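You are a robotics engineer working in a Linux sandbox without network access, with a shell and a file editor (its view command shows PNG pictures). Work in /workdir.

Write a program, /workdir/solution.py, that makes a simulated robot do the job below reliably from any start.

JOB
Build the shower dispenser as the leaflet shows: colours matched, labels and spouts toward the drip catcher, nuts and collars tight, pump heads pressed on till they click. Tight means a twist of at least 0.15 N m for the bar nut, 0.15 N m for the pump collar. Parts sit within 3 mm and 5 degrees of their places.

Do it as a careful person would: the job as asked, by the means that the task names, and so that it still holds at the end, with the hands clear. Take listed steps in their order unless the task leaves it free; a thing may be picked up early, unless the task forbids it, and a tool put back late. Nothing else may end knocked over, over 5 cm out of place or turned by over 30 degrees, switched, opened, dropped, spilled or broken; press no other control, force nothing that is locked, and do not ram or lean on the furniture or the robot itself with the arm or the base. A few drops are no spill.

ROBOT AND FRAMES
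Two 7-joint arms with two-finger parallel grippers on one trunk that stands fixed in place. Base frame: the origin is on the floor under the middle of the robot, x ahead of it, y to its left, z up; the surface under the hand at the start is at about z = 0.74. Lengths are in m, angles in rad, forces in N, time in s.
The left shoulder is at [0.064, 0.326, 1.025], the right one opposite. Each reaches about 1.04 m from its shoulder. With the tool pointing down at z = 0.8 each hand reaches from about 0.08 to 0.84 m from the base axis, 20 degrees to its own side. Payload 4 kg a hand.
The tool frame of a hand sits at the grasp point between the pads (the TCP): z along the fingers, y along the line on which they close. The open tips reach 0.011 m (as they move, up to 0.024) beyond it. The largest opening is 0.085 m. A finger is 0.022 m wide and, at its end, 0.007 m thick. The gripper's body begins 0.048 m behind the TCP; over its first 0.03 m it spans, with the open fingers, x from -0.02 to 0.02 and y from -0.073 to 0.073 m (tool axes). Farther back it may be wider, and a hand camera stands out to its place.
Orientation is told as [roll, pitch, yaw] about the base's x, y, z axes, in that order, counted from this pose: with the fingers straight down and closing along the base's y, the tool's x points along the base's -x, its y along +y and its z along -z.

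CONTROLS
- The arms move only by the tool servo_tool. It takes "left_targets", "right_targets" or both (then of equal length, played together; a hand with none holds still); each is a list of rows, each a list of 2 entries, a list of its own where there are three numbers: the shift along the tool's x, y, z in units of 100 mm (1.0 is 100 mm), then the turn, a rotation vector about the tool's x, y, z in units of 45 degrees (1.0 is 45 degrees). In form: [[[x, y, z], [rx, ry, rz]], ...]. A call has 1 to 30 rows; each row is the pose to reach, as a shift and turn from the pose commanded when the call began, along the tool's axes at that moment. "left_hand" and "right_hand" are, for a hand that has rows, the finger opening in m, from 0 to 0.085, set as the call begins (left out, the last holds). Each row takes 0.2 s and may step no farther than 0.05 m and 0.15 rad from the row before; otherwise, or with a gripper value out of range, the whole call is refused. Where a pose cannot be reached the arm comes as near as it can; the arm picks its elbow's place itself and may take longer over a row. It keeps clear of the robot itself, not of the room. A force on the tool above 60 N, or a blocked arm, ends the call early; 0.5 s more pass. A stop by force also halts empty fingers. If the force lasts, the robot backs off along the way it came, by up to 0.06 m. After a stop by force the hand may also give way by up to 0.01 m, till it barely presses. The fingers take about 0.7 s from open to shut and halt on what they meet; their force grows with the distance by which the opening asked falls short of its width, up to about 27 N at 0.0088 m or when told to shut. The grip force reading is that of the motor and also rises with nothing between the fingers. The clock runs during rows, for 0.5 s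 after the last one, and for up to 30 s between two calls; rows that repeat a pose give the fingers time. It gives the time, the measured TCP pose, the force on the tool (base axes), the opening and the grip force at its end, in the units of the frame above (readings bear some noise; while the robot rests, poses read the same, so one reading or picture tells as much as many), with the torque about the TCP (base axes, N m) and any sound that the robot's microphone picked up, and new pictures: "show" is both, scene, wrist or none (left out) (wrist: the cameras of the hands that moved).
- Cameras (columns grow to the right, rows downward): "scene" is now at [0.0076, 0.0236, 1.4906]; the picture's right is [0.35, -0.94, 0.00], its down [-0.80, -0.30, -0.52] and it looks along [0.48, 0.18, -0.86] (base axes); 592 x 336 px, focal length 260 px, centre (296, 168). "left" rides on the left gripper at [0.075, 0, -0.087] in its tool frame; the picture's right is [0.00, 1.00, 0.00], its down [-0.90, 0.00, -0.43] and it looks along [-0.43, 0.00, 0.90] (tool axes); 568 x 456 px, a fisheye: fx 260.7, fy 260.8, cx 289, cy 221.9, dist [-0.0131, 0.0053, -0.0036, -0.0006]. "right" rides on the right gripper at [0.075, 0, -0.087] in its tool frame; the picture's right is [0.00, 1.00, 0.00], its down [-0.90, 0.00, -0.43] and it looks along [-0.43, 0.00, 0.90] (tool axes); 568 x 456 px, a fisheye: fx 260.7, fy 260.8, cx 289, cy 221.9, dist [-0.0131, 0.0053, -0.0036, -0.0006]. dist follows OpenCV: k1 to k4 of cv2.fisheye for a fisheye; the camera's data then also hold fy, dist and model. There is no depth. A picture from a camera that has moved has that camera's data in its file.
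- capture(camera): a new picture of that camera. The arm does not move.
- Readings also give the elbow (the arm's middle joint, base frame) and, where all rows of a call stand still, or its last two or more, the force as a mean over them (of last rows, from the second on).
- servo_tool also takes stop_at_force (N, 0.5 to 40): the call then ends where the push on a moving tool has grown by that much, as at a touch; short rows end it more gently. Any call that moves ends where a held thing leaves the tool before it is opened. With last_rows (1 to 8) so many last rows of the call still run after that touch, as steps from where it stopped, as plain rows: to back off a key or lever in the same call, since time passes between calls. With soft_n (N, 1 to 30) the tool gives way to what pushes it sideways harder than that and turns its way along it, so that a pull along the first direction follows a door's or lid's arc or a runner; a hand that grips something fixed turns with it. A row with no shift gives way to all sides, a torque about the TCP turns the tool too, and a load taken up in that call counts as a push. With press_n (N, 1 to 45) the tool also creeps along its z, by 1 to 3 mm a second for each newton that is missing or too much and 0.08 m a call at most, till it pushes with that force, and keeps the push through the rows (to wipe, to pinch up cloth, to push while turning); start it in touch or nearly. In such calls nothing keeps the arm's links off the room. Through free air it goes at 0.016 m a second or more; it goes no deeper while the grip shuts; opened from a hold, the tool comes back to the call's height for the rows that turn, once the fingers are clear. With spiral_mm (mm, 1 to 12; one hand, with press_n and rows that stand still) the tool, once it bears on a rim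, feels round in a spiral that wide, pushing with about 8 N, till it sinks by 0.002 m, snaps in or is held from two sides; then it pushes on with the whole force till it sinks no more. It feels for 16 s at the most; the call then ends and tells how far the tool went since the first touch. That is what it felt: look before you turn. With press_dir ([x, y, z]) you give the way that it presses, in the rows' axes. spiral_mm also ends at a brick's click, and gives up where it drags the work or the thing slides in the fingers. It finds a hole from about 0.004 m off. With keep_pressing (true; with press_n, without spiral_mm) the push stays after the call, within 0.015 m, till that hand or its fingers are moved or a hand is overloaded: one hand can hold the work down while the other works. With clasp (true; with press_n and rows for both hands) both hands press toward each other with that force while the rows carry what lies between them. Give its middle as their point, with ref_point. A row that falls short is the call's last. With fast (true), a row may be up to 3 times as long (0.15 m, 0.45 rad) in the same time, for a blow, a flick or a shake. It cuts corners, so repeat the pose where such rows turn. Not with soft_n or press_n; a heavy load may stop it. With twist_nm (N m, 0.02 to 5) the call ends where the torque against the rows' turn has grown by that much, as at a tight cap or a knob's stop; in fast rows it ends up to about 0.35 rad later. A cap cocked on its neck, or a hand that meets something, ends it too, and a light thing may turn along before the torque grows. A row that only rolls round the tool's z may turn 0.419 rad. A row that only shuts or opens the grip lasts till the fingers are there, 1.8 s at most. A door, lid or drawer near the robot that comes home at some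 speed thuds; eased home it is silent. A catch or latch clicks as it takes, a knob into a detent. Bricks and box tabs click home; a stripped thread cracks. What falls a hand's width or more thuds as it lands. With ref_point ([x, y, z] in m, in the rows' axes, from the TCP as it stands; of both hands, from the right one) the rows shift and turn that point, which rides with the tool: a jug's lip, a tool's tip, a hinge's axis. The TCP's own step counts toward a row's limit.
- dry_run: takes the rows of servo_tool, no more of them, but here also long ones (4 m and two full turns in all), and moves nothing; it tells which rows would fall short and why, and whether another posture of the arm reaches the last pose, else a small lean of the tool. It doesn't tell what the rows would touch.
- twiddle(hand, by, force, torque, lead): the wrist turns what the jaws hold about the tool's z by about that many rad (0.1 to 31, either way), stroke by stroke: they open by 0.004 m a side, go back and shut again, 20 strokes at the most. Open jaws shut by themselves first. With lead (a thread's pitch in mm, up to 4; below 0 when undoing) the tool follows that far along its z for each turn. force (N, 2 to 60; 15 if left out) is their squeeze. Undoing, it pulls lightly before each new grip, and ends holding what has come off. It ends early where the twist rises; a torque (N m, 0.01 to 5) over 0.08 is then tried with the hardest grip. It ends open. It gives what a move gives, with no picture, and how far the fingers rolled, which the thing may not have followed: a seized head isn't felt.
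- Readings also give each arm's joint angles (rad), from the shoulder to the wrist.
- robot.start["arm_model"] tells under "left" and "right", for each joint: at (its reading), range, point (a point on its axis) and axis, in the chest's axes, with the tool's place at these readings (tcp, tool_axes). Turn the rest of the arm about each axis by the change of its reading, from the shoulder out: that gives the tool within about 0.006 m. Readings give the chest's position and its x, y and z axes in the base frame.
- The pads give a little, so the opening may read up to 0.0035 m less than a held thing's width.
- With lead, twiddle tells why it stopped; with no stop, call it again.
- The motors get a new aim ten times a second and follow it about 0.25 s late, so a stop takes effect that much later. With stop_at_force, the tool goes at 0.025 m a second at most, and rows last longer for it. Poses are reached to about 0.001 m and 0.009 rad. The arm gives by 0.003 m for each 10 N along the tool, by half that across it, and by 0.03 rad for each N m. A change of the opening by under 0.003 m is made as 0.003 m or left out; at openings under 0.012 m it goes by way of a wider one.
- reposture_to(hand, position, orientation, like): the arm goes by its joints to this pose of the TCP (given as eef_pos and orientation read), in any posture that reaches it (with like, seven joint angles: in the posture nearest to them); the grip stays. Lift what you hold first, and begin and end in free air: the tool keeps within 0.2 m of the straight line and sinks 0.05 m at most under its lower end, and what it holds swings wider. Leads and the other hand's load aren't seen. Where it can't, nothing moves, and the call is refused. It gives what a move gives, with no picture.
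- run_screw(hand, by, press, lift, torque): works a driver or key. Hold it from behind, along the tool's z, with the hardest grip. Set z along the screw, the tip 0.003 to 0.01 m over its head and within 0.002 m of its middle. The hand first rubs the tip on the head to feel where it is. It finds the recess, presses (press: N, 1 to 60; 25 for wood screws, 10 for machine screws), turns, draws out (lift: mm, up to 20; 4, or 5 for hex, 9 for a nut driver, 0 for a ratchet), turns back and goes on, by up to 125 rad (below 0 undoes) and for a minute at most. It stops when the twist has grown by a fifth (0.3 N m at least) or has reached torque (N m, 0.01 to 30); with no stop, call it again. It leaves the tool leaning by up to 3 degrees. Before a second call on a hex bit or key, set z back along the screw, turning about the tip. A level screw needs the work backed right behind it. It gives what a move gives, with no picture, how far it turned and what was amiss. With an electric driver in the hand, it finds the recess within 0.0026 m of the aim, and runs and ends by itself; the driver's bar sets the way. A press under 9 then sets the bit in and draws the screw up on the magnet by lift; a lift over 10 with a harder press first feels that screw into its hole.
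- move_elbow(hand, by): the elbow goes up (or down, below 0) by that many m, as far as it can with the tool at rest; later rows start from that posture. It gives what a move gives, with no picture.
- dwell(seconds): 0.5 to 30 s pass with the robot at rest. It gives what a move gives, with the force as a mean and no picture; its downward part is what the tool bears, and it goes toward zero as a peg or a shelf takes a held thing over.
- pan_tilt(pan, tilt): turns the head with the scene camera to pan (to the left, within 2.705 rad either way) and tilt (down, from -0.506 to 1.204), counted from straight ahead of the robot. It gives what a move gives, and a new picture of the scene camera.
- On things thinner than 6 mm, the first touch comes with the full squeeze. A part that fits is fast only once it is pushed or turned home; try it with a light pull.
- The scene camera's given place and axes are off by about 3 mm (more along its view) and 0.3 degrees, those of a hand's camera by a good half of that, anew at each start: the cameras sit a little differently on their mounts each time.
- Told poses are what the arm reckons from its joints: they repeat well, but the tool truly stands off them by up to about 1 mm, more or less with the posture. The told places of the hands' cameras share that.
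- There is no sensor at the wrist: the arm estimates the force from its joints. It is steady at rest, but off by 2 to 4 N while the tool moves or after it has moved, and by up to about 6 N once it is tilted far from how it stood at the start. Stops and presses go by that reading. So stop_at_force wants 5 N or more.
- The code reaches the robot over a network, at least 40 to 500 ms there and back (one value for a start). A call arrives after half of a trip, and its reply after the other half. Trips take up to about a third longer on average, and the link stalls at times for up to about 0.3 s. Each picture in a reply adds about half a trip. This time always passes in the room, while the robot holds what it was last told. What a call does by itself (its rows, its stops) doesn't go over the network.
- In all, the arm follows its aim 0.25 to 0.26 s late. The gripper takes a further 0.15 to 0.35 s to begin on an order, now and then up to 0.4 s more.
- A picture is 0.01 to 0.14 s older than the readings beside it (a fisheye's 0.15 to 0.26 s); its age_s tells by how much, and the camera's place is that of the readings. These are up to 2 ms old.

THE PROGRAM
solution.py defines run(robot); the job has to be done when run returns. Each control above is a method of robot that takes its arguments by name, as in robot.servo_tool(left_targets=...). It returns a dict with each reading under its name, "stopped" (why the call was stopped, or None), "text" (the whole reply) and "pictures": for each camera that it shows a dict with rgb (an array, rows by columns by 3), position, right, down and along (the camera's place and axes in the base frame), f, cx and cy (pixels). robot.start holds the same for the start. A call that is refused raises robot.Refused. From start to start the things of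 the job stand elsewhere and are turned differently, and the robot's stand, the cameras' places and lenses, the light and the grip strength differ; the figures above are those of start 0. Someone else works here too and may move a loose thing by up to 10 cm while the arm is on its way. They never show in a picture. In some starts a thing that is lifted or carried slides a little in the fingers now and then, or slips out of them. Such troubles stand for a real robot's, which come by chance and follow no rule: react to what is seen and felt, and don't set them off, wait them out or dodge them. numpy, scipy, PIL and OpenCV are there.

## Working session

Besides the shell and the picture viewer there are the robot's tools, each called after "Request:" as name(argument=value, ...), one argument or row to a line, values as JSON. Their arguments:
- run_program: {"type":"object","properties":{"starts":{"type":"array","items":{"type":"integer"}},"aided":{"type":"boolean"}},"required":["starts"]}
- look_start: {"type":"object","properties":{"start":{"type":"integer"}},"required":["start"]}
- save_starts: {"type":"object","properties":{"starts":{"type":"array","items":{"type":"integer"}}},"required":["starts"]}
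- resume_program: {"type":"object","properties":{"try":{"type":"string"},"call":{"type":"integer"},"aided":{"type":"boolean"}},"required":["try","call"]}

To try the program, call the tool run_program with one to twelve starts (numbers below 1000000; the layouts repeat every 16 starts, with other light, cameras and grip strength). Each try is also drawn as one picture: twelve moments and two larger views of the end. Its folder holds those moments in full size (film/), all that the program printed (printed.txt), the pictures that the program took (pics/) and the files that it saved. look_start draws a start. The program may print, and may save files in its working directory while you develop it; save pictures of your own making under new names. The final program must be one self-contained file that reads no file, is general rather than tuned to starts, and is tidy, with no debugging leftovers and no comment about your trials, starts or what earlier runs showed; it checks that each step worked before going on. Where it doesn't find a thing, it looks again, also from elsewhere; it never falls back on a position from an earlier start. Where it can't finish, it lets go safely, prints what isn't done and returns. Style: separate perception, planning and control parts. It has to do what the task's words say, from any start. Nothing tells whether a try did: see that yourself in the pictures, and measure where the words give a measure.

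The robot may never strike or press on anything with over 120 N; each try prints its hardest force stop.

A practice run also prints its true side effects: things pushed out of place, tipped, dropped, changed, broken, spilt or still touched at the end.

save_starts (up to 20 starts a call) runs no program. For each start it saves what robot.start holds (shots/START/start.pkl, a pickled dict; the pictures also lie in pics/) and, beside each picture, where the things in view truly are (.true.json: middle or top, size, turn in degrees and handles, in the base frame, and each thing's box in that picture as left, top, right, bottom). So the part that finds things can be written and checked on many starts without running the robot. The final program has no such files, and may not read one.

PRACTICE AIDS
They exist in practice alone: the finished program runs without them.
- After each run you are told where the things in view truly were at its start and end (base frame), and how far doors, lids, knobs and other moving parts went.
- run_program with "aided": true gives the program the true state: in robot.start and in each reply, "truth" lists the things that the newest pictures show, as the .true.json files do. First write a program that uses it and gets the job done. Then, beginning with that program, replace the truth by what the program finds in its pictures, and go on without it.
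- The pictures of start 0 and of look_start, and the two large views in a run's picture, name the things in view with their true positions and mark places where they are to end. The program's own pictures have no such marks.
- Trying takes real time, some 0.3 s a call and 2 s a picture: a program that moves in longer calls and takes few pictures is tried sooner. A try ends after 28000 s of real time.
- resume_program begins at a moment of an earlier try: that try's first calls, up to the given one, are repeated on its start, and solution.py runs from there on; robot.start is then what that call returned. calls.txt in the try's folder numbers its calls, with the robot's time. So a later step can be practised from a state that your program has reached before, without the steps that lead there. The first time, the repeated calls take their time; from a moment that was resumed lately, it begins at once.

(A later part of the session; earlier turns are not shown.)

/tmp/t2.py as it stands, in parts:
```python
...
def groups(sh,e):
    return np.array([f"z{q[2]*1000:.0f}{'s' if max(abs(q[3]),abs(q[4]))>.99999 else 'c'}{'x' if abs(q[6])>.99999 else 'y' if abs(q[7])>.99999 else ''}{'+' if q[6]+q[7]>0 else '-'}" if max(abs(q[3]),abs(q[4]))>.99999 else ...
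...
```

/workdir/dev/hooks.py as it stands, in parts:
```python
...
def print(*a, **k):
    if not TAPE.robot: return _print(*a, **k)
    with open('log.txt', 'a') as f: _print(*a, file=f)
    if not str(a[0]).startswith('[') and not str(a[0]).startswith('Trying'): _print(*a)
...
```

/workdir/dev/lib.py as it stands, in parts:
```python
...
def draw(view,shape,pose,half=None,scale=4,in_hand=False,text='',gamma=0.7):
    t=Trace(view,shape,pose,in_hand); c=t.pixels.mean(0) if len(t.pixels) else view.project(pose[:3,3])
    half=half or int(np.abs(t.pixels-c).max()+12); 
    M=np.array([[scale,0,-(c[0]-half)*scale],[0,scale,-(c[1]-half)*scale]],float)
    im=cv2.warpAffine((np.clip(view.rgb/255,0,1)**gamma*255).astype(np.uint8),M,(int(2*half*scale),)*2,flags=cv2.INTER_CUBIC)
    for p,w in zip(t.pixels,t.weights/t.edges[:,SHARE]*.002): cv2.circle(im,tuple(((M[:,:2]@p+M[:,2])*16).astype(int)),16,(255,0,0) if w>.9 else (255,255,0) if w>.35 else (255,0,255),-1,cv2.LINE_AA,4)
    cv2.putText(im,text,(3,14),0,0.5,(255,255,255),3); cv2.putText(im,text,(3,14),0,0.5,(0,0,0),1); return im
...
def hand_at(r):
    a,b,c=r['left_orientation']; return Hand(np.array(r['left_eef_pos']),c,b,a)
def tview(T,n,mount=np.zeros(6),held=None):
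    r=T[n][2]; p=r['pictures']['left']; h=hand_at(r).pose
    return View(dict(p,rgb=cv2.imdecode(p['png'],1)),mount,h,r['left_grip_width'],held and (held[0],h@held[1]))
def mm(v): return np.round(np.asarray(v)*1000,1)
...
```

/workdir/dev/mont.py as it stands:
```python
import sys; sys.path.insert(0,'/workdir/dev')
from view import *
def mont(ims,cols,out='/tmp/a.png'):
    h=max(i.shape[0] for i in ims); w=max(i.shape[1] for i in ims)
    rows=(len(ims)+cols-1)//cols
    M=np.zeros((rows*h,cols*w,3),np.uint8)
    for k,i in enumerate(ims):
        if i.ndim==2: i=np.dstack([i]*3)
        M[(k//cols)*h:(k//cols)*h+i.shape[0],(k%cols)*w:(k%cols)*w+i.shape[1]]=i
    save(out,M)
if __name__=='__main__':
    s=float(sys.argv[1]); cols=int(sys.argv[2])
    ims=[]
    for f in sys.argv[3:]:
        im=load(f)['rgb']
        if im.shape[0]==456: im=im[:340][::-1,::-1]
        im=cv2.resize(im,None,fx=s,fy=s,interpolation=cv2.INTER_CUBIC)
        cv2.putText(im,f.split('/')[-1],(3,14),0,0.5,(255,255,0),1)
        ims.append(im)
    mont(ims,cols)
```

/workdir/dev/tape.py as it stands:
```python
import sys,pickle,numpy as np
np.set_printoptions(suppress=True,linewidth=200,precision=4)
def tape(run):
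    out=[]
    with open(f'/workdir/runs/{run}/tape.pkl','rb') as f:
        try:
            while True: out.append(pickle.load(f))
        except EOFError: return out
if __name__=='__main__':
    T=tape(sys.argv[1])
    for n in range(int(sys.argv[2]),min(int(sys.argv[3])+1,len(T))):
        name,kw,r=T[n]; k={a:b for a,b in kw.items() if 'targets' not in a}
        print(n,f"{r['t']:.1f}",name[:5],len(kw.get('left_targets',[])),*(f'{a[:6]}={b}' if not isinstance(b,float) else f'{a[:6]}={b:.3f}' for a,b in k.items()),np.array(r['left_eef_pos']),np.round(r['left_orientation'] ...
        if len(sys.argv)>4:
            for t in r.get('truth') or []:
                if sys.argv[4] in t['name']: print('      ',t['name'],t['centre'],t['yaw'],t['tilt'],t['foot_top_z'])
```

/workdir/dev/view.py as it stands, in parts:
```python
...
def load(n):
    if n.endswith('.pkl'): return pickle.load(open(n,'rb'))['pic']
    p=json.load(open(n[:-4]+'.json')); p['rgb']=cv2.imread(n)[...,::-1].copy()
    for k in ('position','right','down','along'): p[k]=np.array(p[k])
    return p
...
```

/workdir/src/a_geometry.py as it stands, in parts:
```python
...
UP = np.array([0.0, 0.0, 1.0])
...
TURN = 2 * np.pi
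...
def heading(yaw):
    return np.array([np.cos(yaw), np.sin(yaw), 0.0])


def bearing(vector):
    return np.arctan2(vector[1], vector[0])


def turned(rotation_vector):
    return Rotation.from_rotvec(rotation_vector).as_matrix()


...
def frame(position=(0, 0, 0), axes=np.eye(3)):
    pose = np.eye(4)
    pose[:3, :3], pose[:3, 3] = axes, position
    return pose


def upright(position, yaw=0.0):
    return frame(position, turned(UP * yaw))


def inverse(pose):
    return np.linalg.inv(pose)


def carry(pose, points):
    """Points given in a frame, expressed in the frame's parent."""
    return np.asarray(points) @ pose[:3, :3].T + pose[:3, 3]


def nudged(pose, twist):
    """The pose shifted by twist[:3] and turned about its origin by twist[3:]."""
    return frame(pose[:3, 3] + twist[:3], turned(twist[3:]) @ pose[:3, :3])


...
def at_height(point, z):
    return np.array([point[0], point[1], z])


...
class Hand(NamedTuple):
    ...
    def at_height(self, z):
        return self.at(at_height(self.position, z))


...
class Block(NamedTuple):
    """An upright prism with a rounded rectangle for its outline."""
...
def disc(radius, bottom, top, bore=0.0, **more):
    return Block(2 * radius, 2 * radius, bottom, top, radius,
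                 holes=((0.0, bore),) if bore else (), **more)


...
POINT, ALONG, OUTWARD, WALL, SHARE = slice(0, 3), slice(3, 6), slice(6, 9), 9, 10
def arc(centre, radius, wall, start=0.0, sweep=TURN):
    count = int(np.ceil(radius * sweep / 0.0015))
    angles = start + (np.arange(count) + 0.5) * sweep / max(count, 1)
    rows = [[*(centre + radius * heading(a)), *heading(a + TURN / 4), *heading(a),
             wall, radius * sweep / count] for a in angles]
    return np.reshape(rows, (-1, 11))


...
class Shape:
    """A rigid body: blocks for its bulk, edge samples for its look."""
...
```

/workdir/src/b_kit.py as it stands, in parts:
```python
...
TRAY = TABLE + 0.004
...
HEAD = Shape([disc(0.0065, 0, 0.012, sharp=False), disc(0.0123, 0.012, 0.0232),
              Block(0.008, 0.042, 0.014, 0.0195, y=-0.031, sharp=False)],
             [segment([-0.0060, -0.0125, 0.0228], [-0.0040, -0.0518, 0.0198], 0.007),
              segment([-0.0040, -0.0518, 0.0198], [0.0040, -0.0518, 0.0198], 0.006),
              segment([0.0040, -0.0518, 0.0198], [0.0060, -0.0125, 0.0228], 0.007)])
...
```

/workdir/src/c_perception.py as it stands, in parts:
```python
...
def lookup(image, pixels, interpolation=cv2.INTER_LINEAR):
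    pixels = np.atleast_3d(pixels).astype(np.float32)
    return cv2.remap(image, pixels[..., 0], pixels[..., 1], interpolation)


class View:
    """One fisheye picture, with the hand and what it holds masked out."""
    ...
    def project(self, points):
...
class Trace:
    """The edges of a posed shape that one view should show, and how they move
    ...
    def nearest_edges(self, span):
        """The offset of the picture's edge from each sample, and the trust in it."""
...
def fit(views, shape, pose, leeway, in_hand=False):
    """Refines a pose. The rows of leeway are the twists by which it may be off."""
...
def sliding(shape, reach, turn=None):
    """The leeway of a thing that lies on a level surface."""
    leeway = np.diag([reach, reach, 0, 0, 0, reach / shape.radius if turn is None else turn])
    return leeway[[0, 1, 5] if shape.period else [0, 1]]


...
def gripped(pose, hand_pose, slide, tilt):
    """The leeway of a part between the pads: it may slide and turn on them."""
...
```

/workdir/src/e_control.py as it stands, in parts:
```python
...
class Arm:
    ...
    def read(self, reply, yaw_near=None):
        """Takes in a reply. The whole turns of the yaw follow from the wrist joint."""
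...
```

View /tmp/a.png

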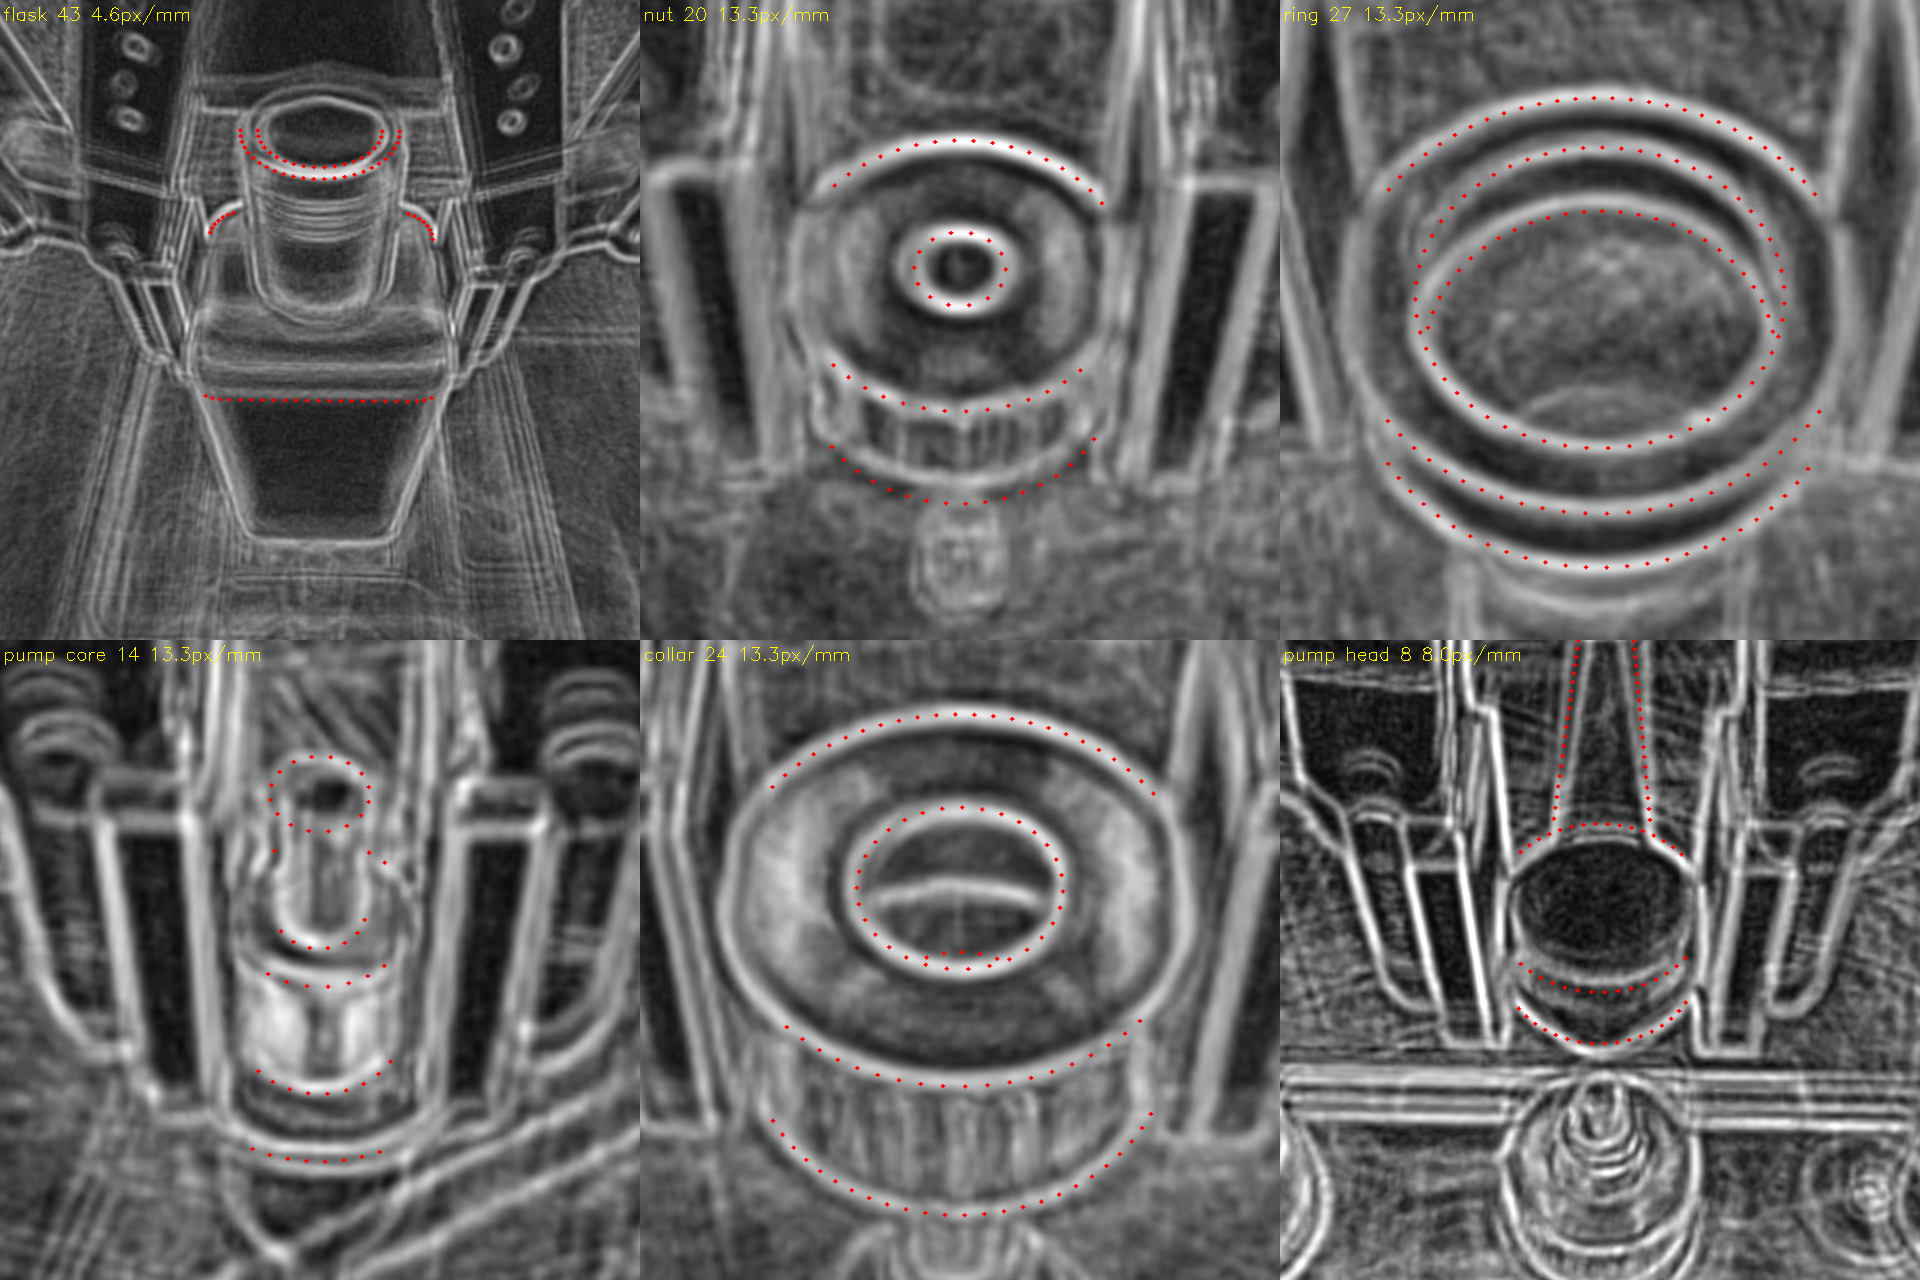

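```bash
cd /workdir; cat > /tmp/sub.py <<'E'
def sub(f,a,b):
    import glob
    f=glob.glob(f'/workdir/src/{f}*')[0] if len(f)==1 else f
    s=open(f).read(); assert s.count(a)==1,(f,a,s.count(a)); open(f,'w').write(s.replace(a,b))
E
cp /tmp/sub.py dev/sub.py; dev/py - <<'E'
from sub import sub
sub('b',"NUT = Shape([disc(0.0121, 0, 0.013, 0.0033)], period=0)","NUT = Shape([disc(0.007, 0, 0.003, sharp=False), disc(0.0121, 0.003, 0.013, 0.0035)], period=0)")
sub('b',"RING = Shape([disc(0.0186, 0, 0.008, 0.0135)], period=0)","RING = Shape([disc(0.0186, 0, 0.008, 0.0137)], period=0)")
sub('b',"""              disc(0.0125, 0.100, 0.1015), disc(0.0066, 0.1015, 0.116),
              disc(0.0033, 0.116, 0.129)], period=0)""","""              disc(0.012, 0.100, 0.1018), disc(0.0062, 0.1018, 0.1168),
              disc(0.003, 0.1168, 0.129)], period=0)""")
sub('b',"COLLAR = Shape([disc(0.0167, 0, 0.018, 0.0073)], period=0)","COLLAR = Shape([disc(0.0165, 0, 0.018, 0.0135), disc(0.0140, 0.016, 0.018, 0.0073, sharp=False)],\n               [arc([0, 0, 0.018], 0.0073, 0)], period=0)")
sub('c',"""        weights = np.r_[np.where(walled & (depth > 0.6), 0.4, 1.0),
                        np.where(walled & (depth > 3) & (edges[:, WALL] < 0.02), 0.3, 0.0)]
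""","""        if in_hand:
            weights = np.r_[np.ones(len(edges)), walled & (depth > 3)]
        else:
            weights = np.r_[np.where(walled & (depth > 0.6), 0.4, 1.0),
                            0.3 * (walled & (depth > 3) & (edges[:, WALL] < 0.02))]
""")
E
cat > /tmp/t14.py <<'E'
from lib import *
import mont
D=pickle.load(open('dev/inhand.pkl','rb')); ims=[]
def vw(d): return View(dict(d['pic'],rgb=cv2.imdecode(d['pic']['png'],1)),d['mount'],d['h'],d['w'])
for d in D:
    if d['kind']=='pump head' and d['tag']=='grip':
        v=vw(d); ims.append(cv2.resize(draw(v,HEAD,d['h']@d['in_tool'],in_hand=True,scale=6,text=f"{d['s']} {d['n']}",gamma=.45),(480,480),interpolation=cv2.INTER_AREA))
mont.mont(ims[:8],4)
E
dev/py /tmp/t14.py
```

```text
(no output)
```

View /tmp/a.png

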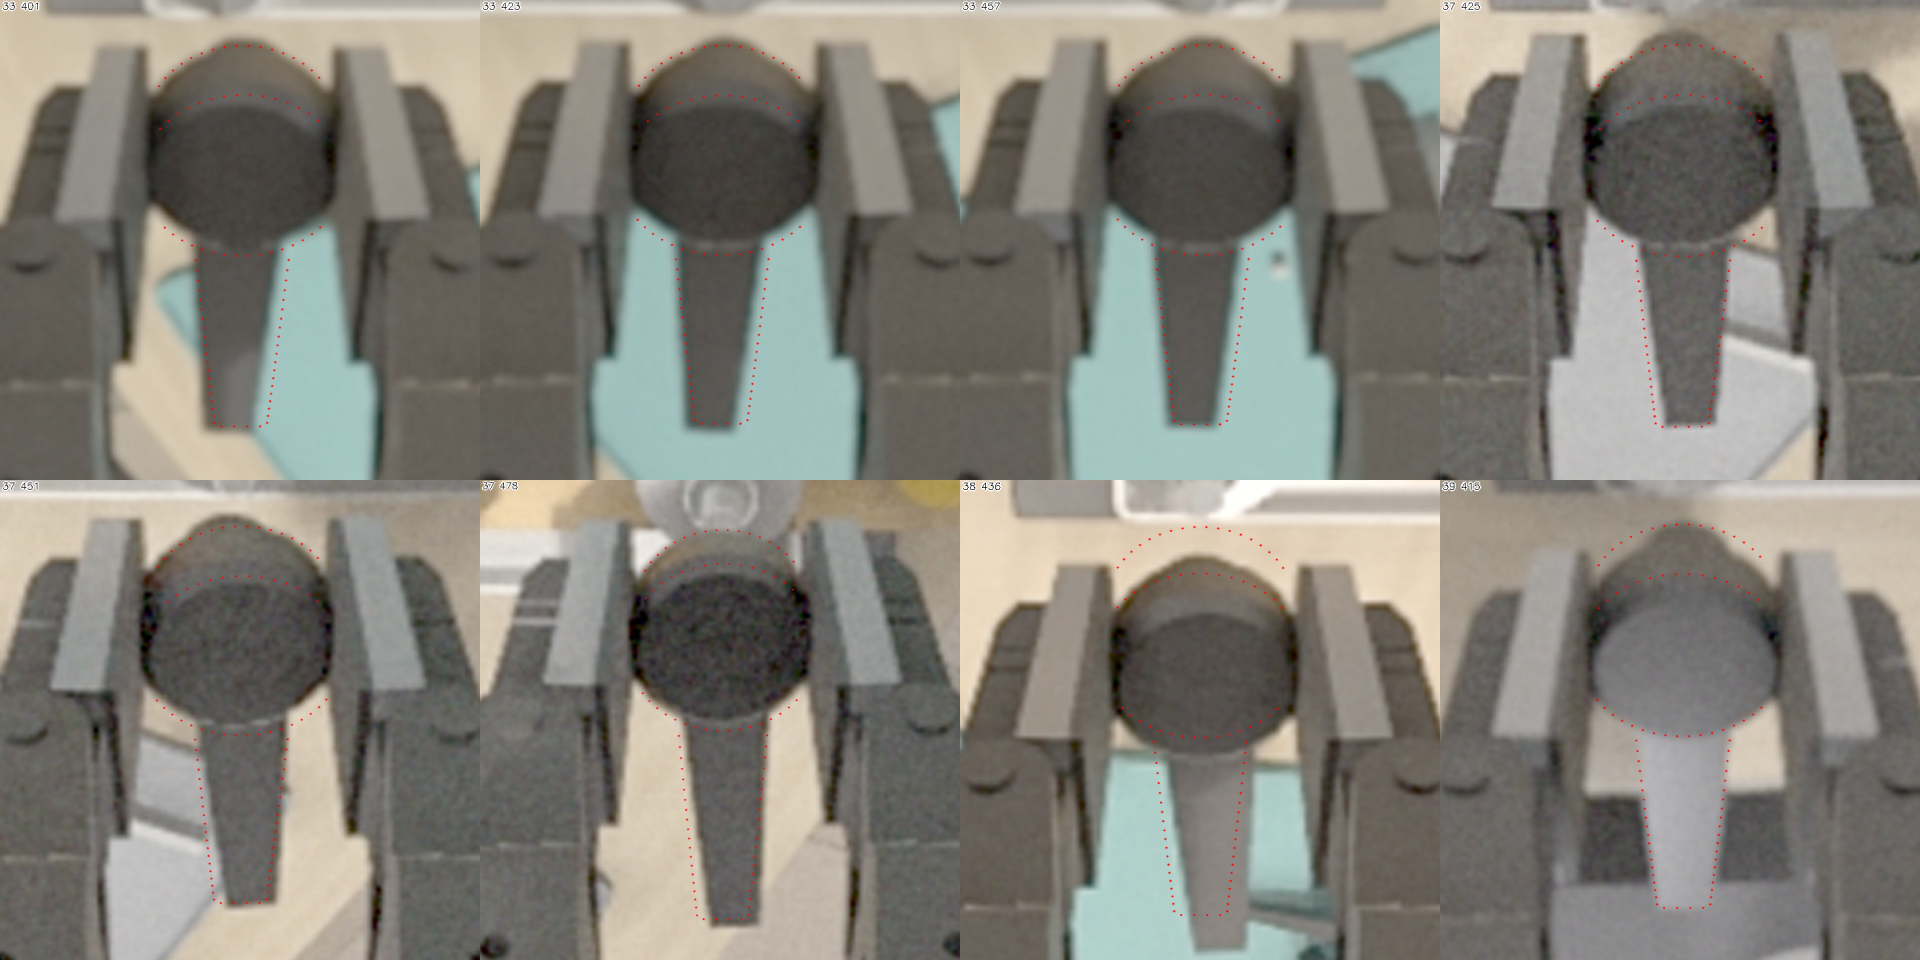

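```bash
cd /workdir; for s in 33 37 39; do grep -A12 "STEP.*head" runs/022_start$s/log.txt | grep -E "STEP|snap|measured|inserted| at " | cut -c1-110 | sed 's/  */ /g'; done; cat > /tmp/t15.py <<'E'
from lib import *
import mont
D=pickle.load(open('dev/inhand.pkl','rb')); ims=[]
s=39; T=tape(f'022_start{s}'); m=[d['mount'] for d in D if d['s']==s][0]
for n in range(400,len(T)):
    if T[n][2]['pictures']:
        v=tview(T,n,m); hs=[t for t in T[n][2]['truth'] if 'head' in t['name']]
        print(n,[(t['centre'],t['yaw'],t['tilt'],t['foot_top_z']) for t in hs])
E
dev/py /tmp/t15.py | head -20
```

```text
[386 1603s] STEP left pump head cpu 90
[393 1624s] at [ 0.4803 -0.0004 0.74 ] yaw -89 tilt 7 free z 0.7396 score 0.72
[404 1644s] inserted left 0.3 dev [0.3 0.5 0.3] F [-1.9 1.2 4.9] pitch 0.00
[411 1657s] measured [ 0.5 -0.4 3.8] [ 0. 0. -0.2] score 0.78
[411 1657s] STEP middle pump head cpu 94
[415 1672s] at [ 0.4807 -0.0643 0.74 ] yaw -89 tilt 6 free z 0.7398 score 0.73
[428 1710s] inserted left 5.5 dev [ 0.2 -1.2 5.5] F [-1.5 0.6 1.2] pitch -0.01
[428 1710s] STEP middle pump head cpu 96
[439 1742s] inserted left -2.7 dev [ 2.3 0.5 -2.7] F [-5.3 4. 5.8] pitch -0.02
[440 1744s] ~ servo_tool snap None
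[445 1754s] measured [-0.6 0.4 -0.7] [ 0. 0. -1.1] score 0.76
[445 1754s] STEP right pump head cpu 98
[449 1769s] at [0.4784 0.0669 0.74 ] yaw -89 tilt 7 free z 0.7400 score 0.73
[459 1787s] inserted left 1.3 dev [0. 0.2 1.3] F [-1.8 0.7 5.6] pitch -0.02
[466 1800s] measured [ 0.6 -1.7 4.1] [0. 0. 0.1] score 0.78
[409 1586s] STEP left pump head cpu 84
[415 1605s] at [ 0.5327 -0.1527 0.74 ] yaw -90 tilt 6 free z 0.7404 score 0.65
[427 1624s] inserted left 1.4 dev [ 0.2 -0.5 1.4] F [-1.7 2. 4.5] pitch 0.03
[434 1634s] measured [-0. 0.5 4.1] [0. 0. 0.2] score 0.78
[434 1634s] STEP middle pump head cpu 88
[441 1652s] at [ 0.5316 -0.0873 0.74 ] yaw -90 tilt 5 free z 0.7396 score 0.61
[454 1672s] inserted left 1.3 dev [ 0.3 -0.2 1.3] F [ 0.3 -0.1 4.5] pitch 0.04
[461 1683s] measured [-0.1 0.2 4.1] [0. 0. 0.2] score 0.79
[461 1683s] STEP right pump head cpu 90
[468 1701s] at [ 0.5324 -0.2167 0.74 ] yaw -90 tilt 6 free z 0.7405 score 0.66
[480 1721s] inserted left 1.4 dev [ 0.6 -0.8 1.4] F [0.7 2.8 4.8] pitch 0.17
[487 1731s] measured [ 0. -0.3 3.6] [0. 0. 0.1] score 0.79
[398 1523s] STEP left pump head cpu 88
[405 1541s] at [0.4794 0.0628 0.744 ] yaw -90 tilt 3 free z 0.7441 score 0.68
[420 1579s] inserted left -1.9 dev [ 0.2 1.9 -1.9] F [ 1.2 -5.5 7.3] pitch 0.01
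[421 1581s] ~ servo_tool snap None
[426 1591s] measured [-0. 0.1 -0.9] [0. 0. 0.4] score 0.79
[426 1591s] STEP middle pump head cpu 91
[433 1609s] at [ 0.48 -0.0671 0.744 ] yaw -89 tilt 3 free z 0.7432 score 0.71
[446 1644s] inserted left -2.3 dev [-1.2 2.1 -2.3] F [ 1.6 -2.8 5.2] pitch 0.01
[447 1646s] ~ servo_tool snap None
[452 1655s] measured [ 0.1 -0.4 -0.6] [ 0. 0. -0.2] score 0.76
[452 1655s] STEP right pump head cpu 94
[459 1675s] at [ 0.4377 -0.0122 0.746 ] yaw 121 tilt 17 free z 0.7451 score 0.71
[471 1700s] ~ servo_tool None stopped in row 2 (left hand): it sank and bears again, or is held from two si
[472 1701s] inserted left -1.2 dev [ 3.4 -0.2 -1.2] F [1.4 0.2 0.3] pitch -0.15
[479 1713s] measured [0.4 0.8 4.3] [ 0. 0. -0.4] score 0.76
402 [([0.459, 0.063, 0.755], -90.0, 3, [0.741, 0.769])]
405 [([0.459, 0.063, 0.755], -90.0, 3, [0.741, 0.769])]
409 [([0.459, 0.063, 0.755], -90.0, 3, [0.741, 0.769])]
413 [([0.37, 0.383, 0.902], -93.0, 1, [0.889, 0.914])]
415 [([0.445, 0.38, 0.946], -93.0, 1, [0.934, 0.959])]
423 [([0.446, 0.38, 0.909], -92.0, 1, [0.897, 0.921])]
426 [([0.446, 0.38, 0.909], -92.0, 1, [0.897, 0.921])]
430 [([0.446, 0.38, 0.909], -92.0, 1, [0.897, 0.921])]
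433 [([0.446, 0.38, 0.909], -92.0, 1, [0.897, 0.921])]
437 [([0.446, 0.38, 0.909], -92.0, 1, [0.897, 0.921])]
439 [([0.446, 0.38, 0.909], -92.0, 1, [0.897, 0.921])]
441 [([0.446, 0.38, 0.909], -92.0, 1, [0.897, 0.921])]
449 [([0.446, 0.38, 0.909], -92.0, 1, [0.897, 0.921])]
452 [([0.446, 0.38, 0.909], -92.0, 1, [0.897, 0.921])]
456 [([0.446, 0.38, 0.909], -92.0, 1, [0.897, 0.921])]
459 [([0.446, 0.38, 0.909], -92.0, 1, [0.897, 0.921])]
463 [([0.446, 0.38, 0.909], -92.0, 1, [0.897, 0.921])]
465 [([0.446, 0.38, 0.909], -92.0, 1, [0.897, 0.921])]
467 [([0.446, 0.38, 0.909], -92.0, 1, [0.897, 0.921])]
476 [([0.446, 0.38, 0.909], -92.0, 0, [0.897, 0.921])]
```

```bash
cd /workdir; cat > /tmp/t15.py <<'E'
from lib import *
import mont
D=pickle.load(open('dev/inhand.pkl','rb')); groups=[]
def head(p):
    r1,z1,r2,z2,r3,w0,zs0,w1,y1,zs1=p
    return Shape([disc(r3,0,z2,sharp=False),disc(r2,z2,z2+.003,sharp=False),disc(r1,z2+.003,z1,sharp=False),Block(0.007,0.042,0.014,zs1-.0003,y=-0.031,sharp=False)],[edges(p)])
A=(np.arange(48)+.5)*TURN/48; U=np.stack([np.cos(A),np.sin(A),0*A],1); V_=np.stack([-np.sin(A),np.cos(A),0*A],1)
def edges(p):
    r1,z1,r2,z2,r3,w0,zs0,w1,y1,zs1=p; rows=[]
    for r,z,k in ((r1,z1,1),(r2,z2,1),(r3,0,2)): rows.append(np.c_[U*r+UP*z,V_,U,0*A,0*A+.0015][::k])
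    c=np.array([[-w0,-.0125,zs0],[-w1,-y1,zs1],[w1,-y1,zs1],[w0,-.0125,zs0]])
    for a,b,n in zip(c[:-1],c[1:],(20,4,20)):
        t=(np.arange(n)[:,None]+.5)/n; d=(b-a)/np.linalg.norm(b-a); rows.append(np.c_[a+t*(b-a),np.tile(d,(n,1)),np.tile(heading(bearing(d)-TURN/4),(n,1)),0*t,0*t+.002])
    return np.vstack(rows)
for s,seat,peg in ((39,[(423,426),(449,452)],[(402,405),(430,433)]),(33,[(442,445)],[(390,393),(412,415),(446,449)]),(37,[],[(412,415),(438,441),(465,468)])):
    T=tape(f'022_start{s}'); m=[d['mount'] for d in D if d['s']==s][0]
    for kind,L in (('seat',seat),('peg',peg)):
        for a,b in L:
            ns=[n for n in range(a,b+1) if T[n][2]['pictures']]; V=[tview(T,n,m) for n in ns]
            log=open(f'runs/022_start{s}/log.txt').read(); tp=np.array(T[ns[-1] if kind=='peg' else ns[0]][2]['left_eef_pos'])
            hs=[t for t in T[ns[0]][2]['truth'] if 'head' in t['name']][0]; y=np.radians(hs['yaw'])
            if kind=='seat': pose=upright(at_height(tp,.897),y)
            else: pose=upright(at_height(tp,TRAY),-np.pi/2)@frame(axes=turned([.05,0,0]))
            f=fit(V,HEAD,pose,sliding(HEAD,.005,.06)); print(s,kind,ns,round(f.score,2)); groups.append((kind,V,f.pose))
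for d in D:
    if d['kind']=='pump head' and d['tag']=='grip':
        v=View(dict(d['pic'],rgb=cv2.imdecode(d['pic']['png'],1)),d['mount'],d['h'],d['w']); pose=d['h']@d['in_tool']
        groups.append(('hand',[v],fit([v],HEAD,pose,gripped(pose,v.hand_pose,.001,.1),True).pose))
p=np.array([.0114,.0238,.0125,.012,.0065,.0053,.0215,.0035,.0518,.0198])
def lee(kind,V,pose):
    if kind=='hand': return gripped(pose,V[0].hand_pose,.0007,.1)*np.array([.5,1,1,1,3])[:,None]
    return np.vstack([sliding(HEAD,.002,.05),[0,0,.0004,0,0,0],np.r_[0,0,0,.008*pose[:3,0]]])
for it in range(4):
    S=head(p); M=[]
    for g,(kind,V,pose) in enumerate(groups):
        L=lee(kind,V,pose); x=X[g] if it else np.zeros(5)
        for v in V:
            t=Trace(v,S,nudged(pose,x@L),kind=='hand'); o,tr=t.nearest_edges(2.5 if it<2 else 1.5)
            idx=[np.argmin(np.abs(S.edges[:,:3]-e).sum(1)) for e in t.edges[:,:3]]; M.append((g,v,idx,t.pixels+o[:,None]*t.across,t.across,np.sqrt(tr),L))
    def res(x):
        E=edges(x[:10])[:,:3]; X=x[10:].reshape(-1,5); out=[X.ravel(),(x[:10]-p)/.002]
        for g,v,idx,px,ac,w,L in M: out.append(w*np.sum((v.project(carry(nudged(groups[g][2],X[g]@L),E[idx]))-px)*ac,1)/.5)
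        return np.concatenate(out)
    f=least_squares(res,np.r_[p,X.ravel() if it else np.zeros(5*len(groups))],loss='soft_l1',x_scale=np.r_[np.full(10,.001),np.ones(5*len(groups))],max_nfev=8); p=f.x[:10]; X=f.x[10:].reshape(-1,5); print(mm(p),np.median(np.abs(f.fun)))
print(X.round(1)); S=head(p); ims=[]
for (kind,V,pose),x in list(zip(groups,X))[::2]:
    ims.append(cv2.resize(draw(V[0 if kind!='peg' else -1],S,nudged(pose,x@lee(kind,V,pose)),in_hand=kind=='hand',scale=6,text=kind,gamma=.45),(400,400),interpolation=cv2.INTER_AREA))
mont.mont(ims[:10],5)
E
dev/py /tmp/t15.py
```

```text
39 seat [423, 426] 0.76
39 seat [449, 452] 0.77
39 peg [402, 405] 0.68
39 peg [430, 433] 0.71
33 seat [442, 445] 0.44
33 peg [390, 393] 0.68
33 peg [412, 415] 0.69
33 peg [446, 449] 0.69
37 peg [412, 415] 0.6
37 peg [438, 441] 0.56
37 peg [465, 468] 0.62
[11.9 24.  11.7 12.7  5.8  6.  21.6  4.  52.3 19. ] 0.5611325757301595
[12.1 23.8 11.3 11.8  5.9  6.2 19.4  4.  52.5 19.5] 0.4827082260222586
[12.3 23.2 10.5  9.3  6.1  6.2 19.6  4.  52.2 20.2] 0.41246597931774426
[12.3 23.   6.9  1.7  6.1  6.2 19.8  4.  52.  20.6] 0.35748953056942734
[[-0.5  0.2  0.2 -7.6  0.2]
 [-0.9  0.1  0.  -6.5 -4.6]
 [ 0.2  0.   0.   0.7  2. ]
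 [ 0.2  0.   0.  -0.4  1.4]
 [ 0.1  0.  -0.1 -1.   1.3]
 [ 0.9  0.  -0.1  0.8  9.4]
 [ 0.9 -0.  -0.1  1.2  9.6]
 [ 0.9  0.   0.   1.6  9.4]
 [ 0.9  0.  -0.1  0.2  9. ]
 [ 0.8  0.   0.  -0.6  8.3]
 [ 0.9  0.  -0.   0.6  8.9]
 [ 0.4  0.3 -0.6  0.2 -0.1]
 [-0.6  0.6  0.9 -0.  -0.1]
 [ 0.   0.   0.2  0.2 -0. ]
 [ 1.3 -0.8 -0.9  0.1  0.2]
 [ 0.2 -0.8 -0.2  0.2  0.2]
 [ 0.1 -0.2  0.   0.2  0.1]
 [-0.6 -0.2  0.8 -0.2  0.1]
 [-0.7  0.3  0.7  0.1 -0.1]
 [ 0.  -0.  -0.1  0.2  0. ]
 [ 0.  -0.2 -2.6 -0.3  0.2]]
```

View /tmp/a.png

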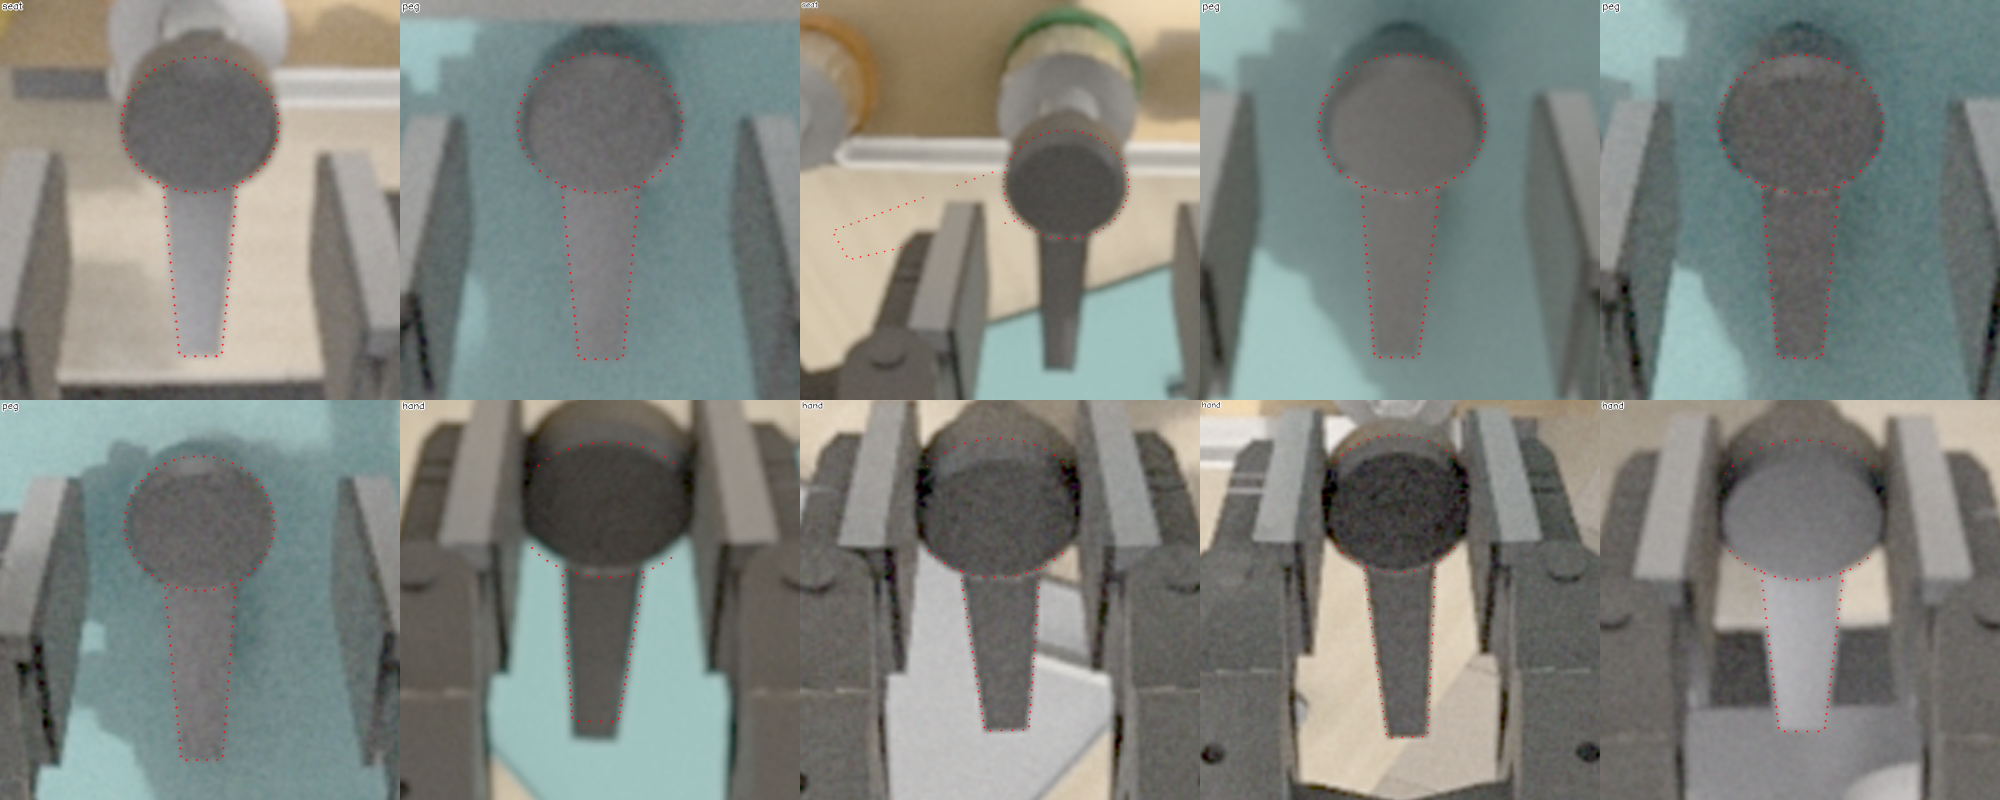

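```bash
cd /workdir; python3 dev/tape.py 022_start33 446 459 head | cut -c1-130;  python3 dev/tape.py 022_start37 438 446 head | cut -c1-130
```

```text
446 1758.6 servo 16 show=wrist left_h=0.037 [0.4192 0.1022 0.9132] [0.   2.57] w 0.0372 F [-1.   0.6  0.4]  
       pump head [0.457, 0.065, 0.754] -89.0 7 [0.739, 0.77]
447 1761.0 servo 6 [0.4743 0.066  0.9137] [ 0.14 -3.12] w 0.0372 F [-1.9 -0.7 -0.9]  
       pump head [0.457, 0.065, 0.754] -89.0 7 [0.739, 0.77]
448 1767.4 servo 28 stop_a=6.000 [0.4738 0.067  0.8023] [ 0.14 -3.13] w 0.0372 F [-0.7  1.4 -1.4]  
       pump head [0.457, 0.065, 0.754] -89.0 7 [0.739, 0.77]
449 1768.7 servo 3 show=wrist [0.4742 0.0667 0.8028] [ 0.14 -3.12] w 0.0372 F [-0.7  1.4 -1.4]  
       pump head [0.457, 0.065, 0.754] -89.0 7 [0.739, 0.77]
450 1770.0 servo 1 [0.4744 0.0663 0.8028] [ 0.11 -3.12] w 0.0372 F [-0.3  1.2 -1.1]  
       pump head [0.457, 0.065, 0.754] -89.0 7 [0.739, 0.77]
451 1772.3 servo 8 stop_a=6.000 [0.4749 0.0664 0.7742] [ 0.11 -3.13] w 0.0372 F [-0.2  1.5 -0.3]  
       pump head [0.457, 0.065, 0.754] -89.0 7 [0.739, 0.77]
452 1774.5 servo 5 left_h=0.000 [0.4748 0.0664 0.7742] [ 0.11 -3.13] w 0.0253 F [-0.4  1.   0.2]  
       pump head [0.457, 0.066, 0.755] -90.0 5 [0.74, 0.77]
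453 1775.7 servo 2 show=wrist [0.4749 0.0664 0.7742] [ 0.11 -3.13] w 0.0253 F [-0.3  0.8 -0.2]  
       pump head [0.457, 0.066, 0.755] -90.0 5 [0.74, 0.77]
454 1777.8 servo 4 [0.474  0.0671 0.9252] [ 0.11 -3.13] w 0.0253 F [-0.6  0.5 -0.7]  
       pump head [0.456, 0.067, 0.906] -90.0 5 [0.891, 0.921]
455 1780.9 servo 12 show=wrist [0.4979 0.2002 0.9236] [-0.   -1.98] w 0.0253 F [-1.5  0.2  0.2]  
       pump head [0.49, 0.182, 0.907] -24.0 3 [0.893, 0.92]
456 1782.2 servo 1 [0.4982 0.2008 0.9506] [ 0.   -1.98] w 0.0253 F [-1.4  1.9 -1.1]  
       pump head [0.49, 0.183, 0.934] -24.0 3 [0.92, 0.947]
457 1783.7 servo 4 show=wrist [0.5273 0.2697 0.964 ] [-0.   -1.98] w 0.0249 F [-0.9  0.1  0.7]  
       pump head [0.519, 0.251, 0.947] -24.0 3 [0.933, 0.96]
458 1785.2 servo 1 [0.5267 0.2684 0.9423] [-0.02 -1.95] w 0.0249 F [-1.  -0.2  0.5]  
       pump head [0.519, 0.249, 0.926] -23.0 4 [0.911, 0.94]
459 1786.7 servo 4 stop_a=6.000 [0.5269 0.2684 0.935 ] [-0.02 -1.95] w 0.0249 F [-1.8  0.7  5.6]  
       pump head [0.519, 0.249, 0.918] -23.0 4 [0.904, 0.932]
438 1641.4 servo 3 show=wrist [ 0.4759 -0.0404  0.913 ] [0.   2.41] w 0.0365 F [ 1.4  1.7 -0.3]  
       pump head [0.51, -0.087, 0.754] -90.0 7 [0.739, 0.77]
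439 1643.9 servo 7 [ 0.5288 -0.0879  0.9146] [ 0.09 -3.14] w 0.0365 F [ 1.8  1.1 -2.3]  
       pump head [0.51, -0.087, 0.754] -90.0 7 [0.739, 0.77]
440 1650.3 servo 29 stop_a=6.000 [ 0.5285 -0.0875  0.7985] [ 0.09 -3.14] w 0.0365 F [0.5 0.8 1.6]  
       pump head [0.51, -0.087, 0.754] -90.0 7 [0.739, 0.77]
441 1651.5 servo 3 show=wrist [ 0.5287 -0.0878  0.7993] [ 0.09 -3.14] w 0.0365 F [0.3 0.7 1.6]  
       pump head [0.51, -0.087, 0.754] -90.0 7 [0.739, 0.77]
442 1652.4 servo 1 [ 0.5287 -0.0878  0.7992] [ 0.09 -3.14] w 0.0365 F [0.5 0.6 1.5]  
       pump head [0.51, -0.087, 0.754] -90.0 7 [0.739, 0.77]
443 1654.4 servo 7 stop_a=6.000 [ 0.5285 -0.0872  0.7737] [ 0.09 -3.14] w 0.0365 F [ 1.   0.7 -0.7]  
       pump head [0.51, -0.087, 0.754] -90.0 7 [0.739, 0.77]
444 1656.6 servo 5 left_h=0.000 [ 0.5286 -0.0872  0.7741] [ 0.09 -3.14] w 0.0253 F [ 0.4  0.3 -0.6]  
       pump head [0.51, -0.088, 0.755] -87.0 5 [0.741, 0.77]
445 1657.6 servo 2 show=wrist [ 0.5286 -0.0872  0.7741] [ 0.09 -3.14] w 0.0253 F [ 0.7  0.2 -0.7]  
       pump head [0.51, -0.088, 0.755] -87.0 5 [0.741, 0.77]
446 1659.7 servo 5 [ 0.5282 -0.0875  0.9523] [ 0.09 -3.14] w 0.0253 F [ 1.2  0.8 -2.2]  
       pump head [0.51, -0.088, 0.933] -87.0 5 [0.919, 0.948]
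```

```bash
cd /workdir; cat > /tmp/t16.py <<'E'
from lib import *
import mont
D=pickle.load(open('dev/inhand.pkl','rb')); ims=[]
s=39; T=tape(f'022_start{s}'); m=[d['mount'] for d in D if d['s']==s][0]
pose=upright((0.4653,0.3795,.897),np.radians(-92))
V=[tview(T,n,m) for n in (423,426)]; pose=fit(V,HEAD,pose,sliding(HEAD,.004,.06)).pose
for n in (423,426,437,439,441,449,452,463,465,476):
    v=tview(T,n,m); eye=carry(inverse(pose),v.eye); c=UP*.012; a=(c-eye)/np.linalg.norm(c-eye); r=np.cross(a,UP); r/=np.linalg.norm(r); dn=np.cross(a,r)
    g=np.linspace(-.02,.02,400); X,Y=np.meshgrid(g,g); im=lookup(v.rgb,v.project(carry(pose,c+X[...,None]*r+Y[...,None]*dn)),cv2.INTER_CUBIC)
    im=(np.clip(im/255,0,1)**.5*255).astype(np.uint8)
    for rr,z in ((.0108,.024),(.0125,.0215),(.0115,.013),(.0062,0)):
        for p in arc([0,0,z],rr,0)[::2,:3]:
            ray=p-eye; q=eye+ray*((c-eye)@a)/(ray@a)-c; cv2.circle(im,(int((q@r/.02+1)*199.5*16),int((q@dn/.02+1)*199.5*16)),14,(255,0,0),-1,cv2.LINE_AA,4)
    cv2.putText(im,f'{n} {np.degrees(np.arccos(-a[2])):.0f}',(3,20),0,.6,(255,255,0),1); ims.append(im)
mont.mont(ims,5)
E
dev/py /tmp/t16.py
```

```text
(no output)
```

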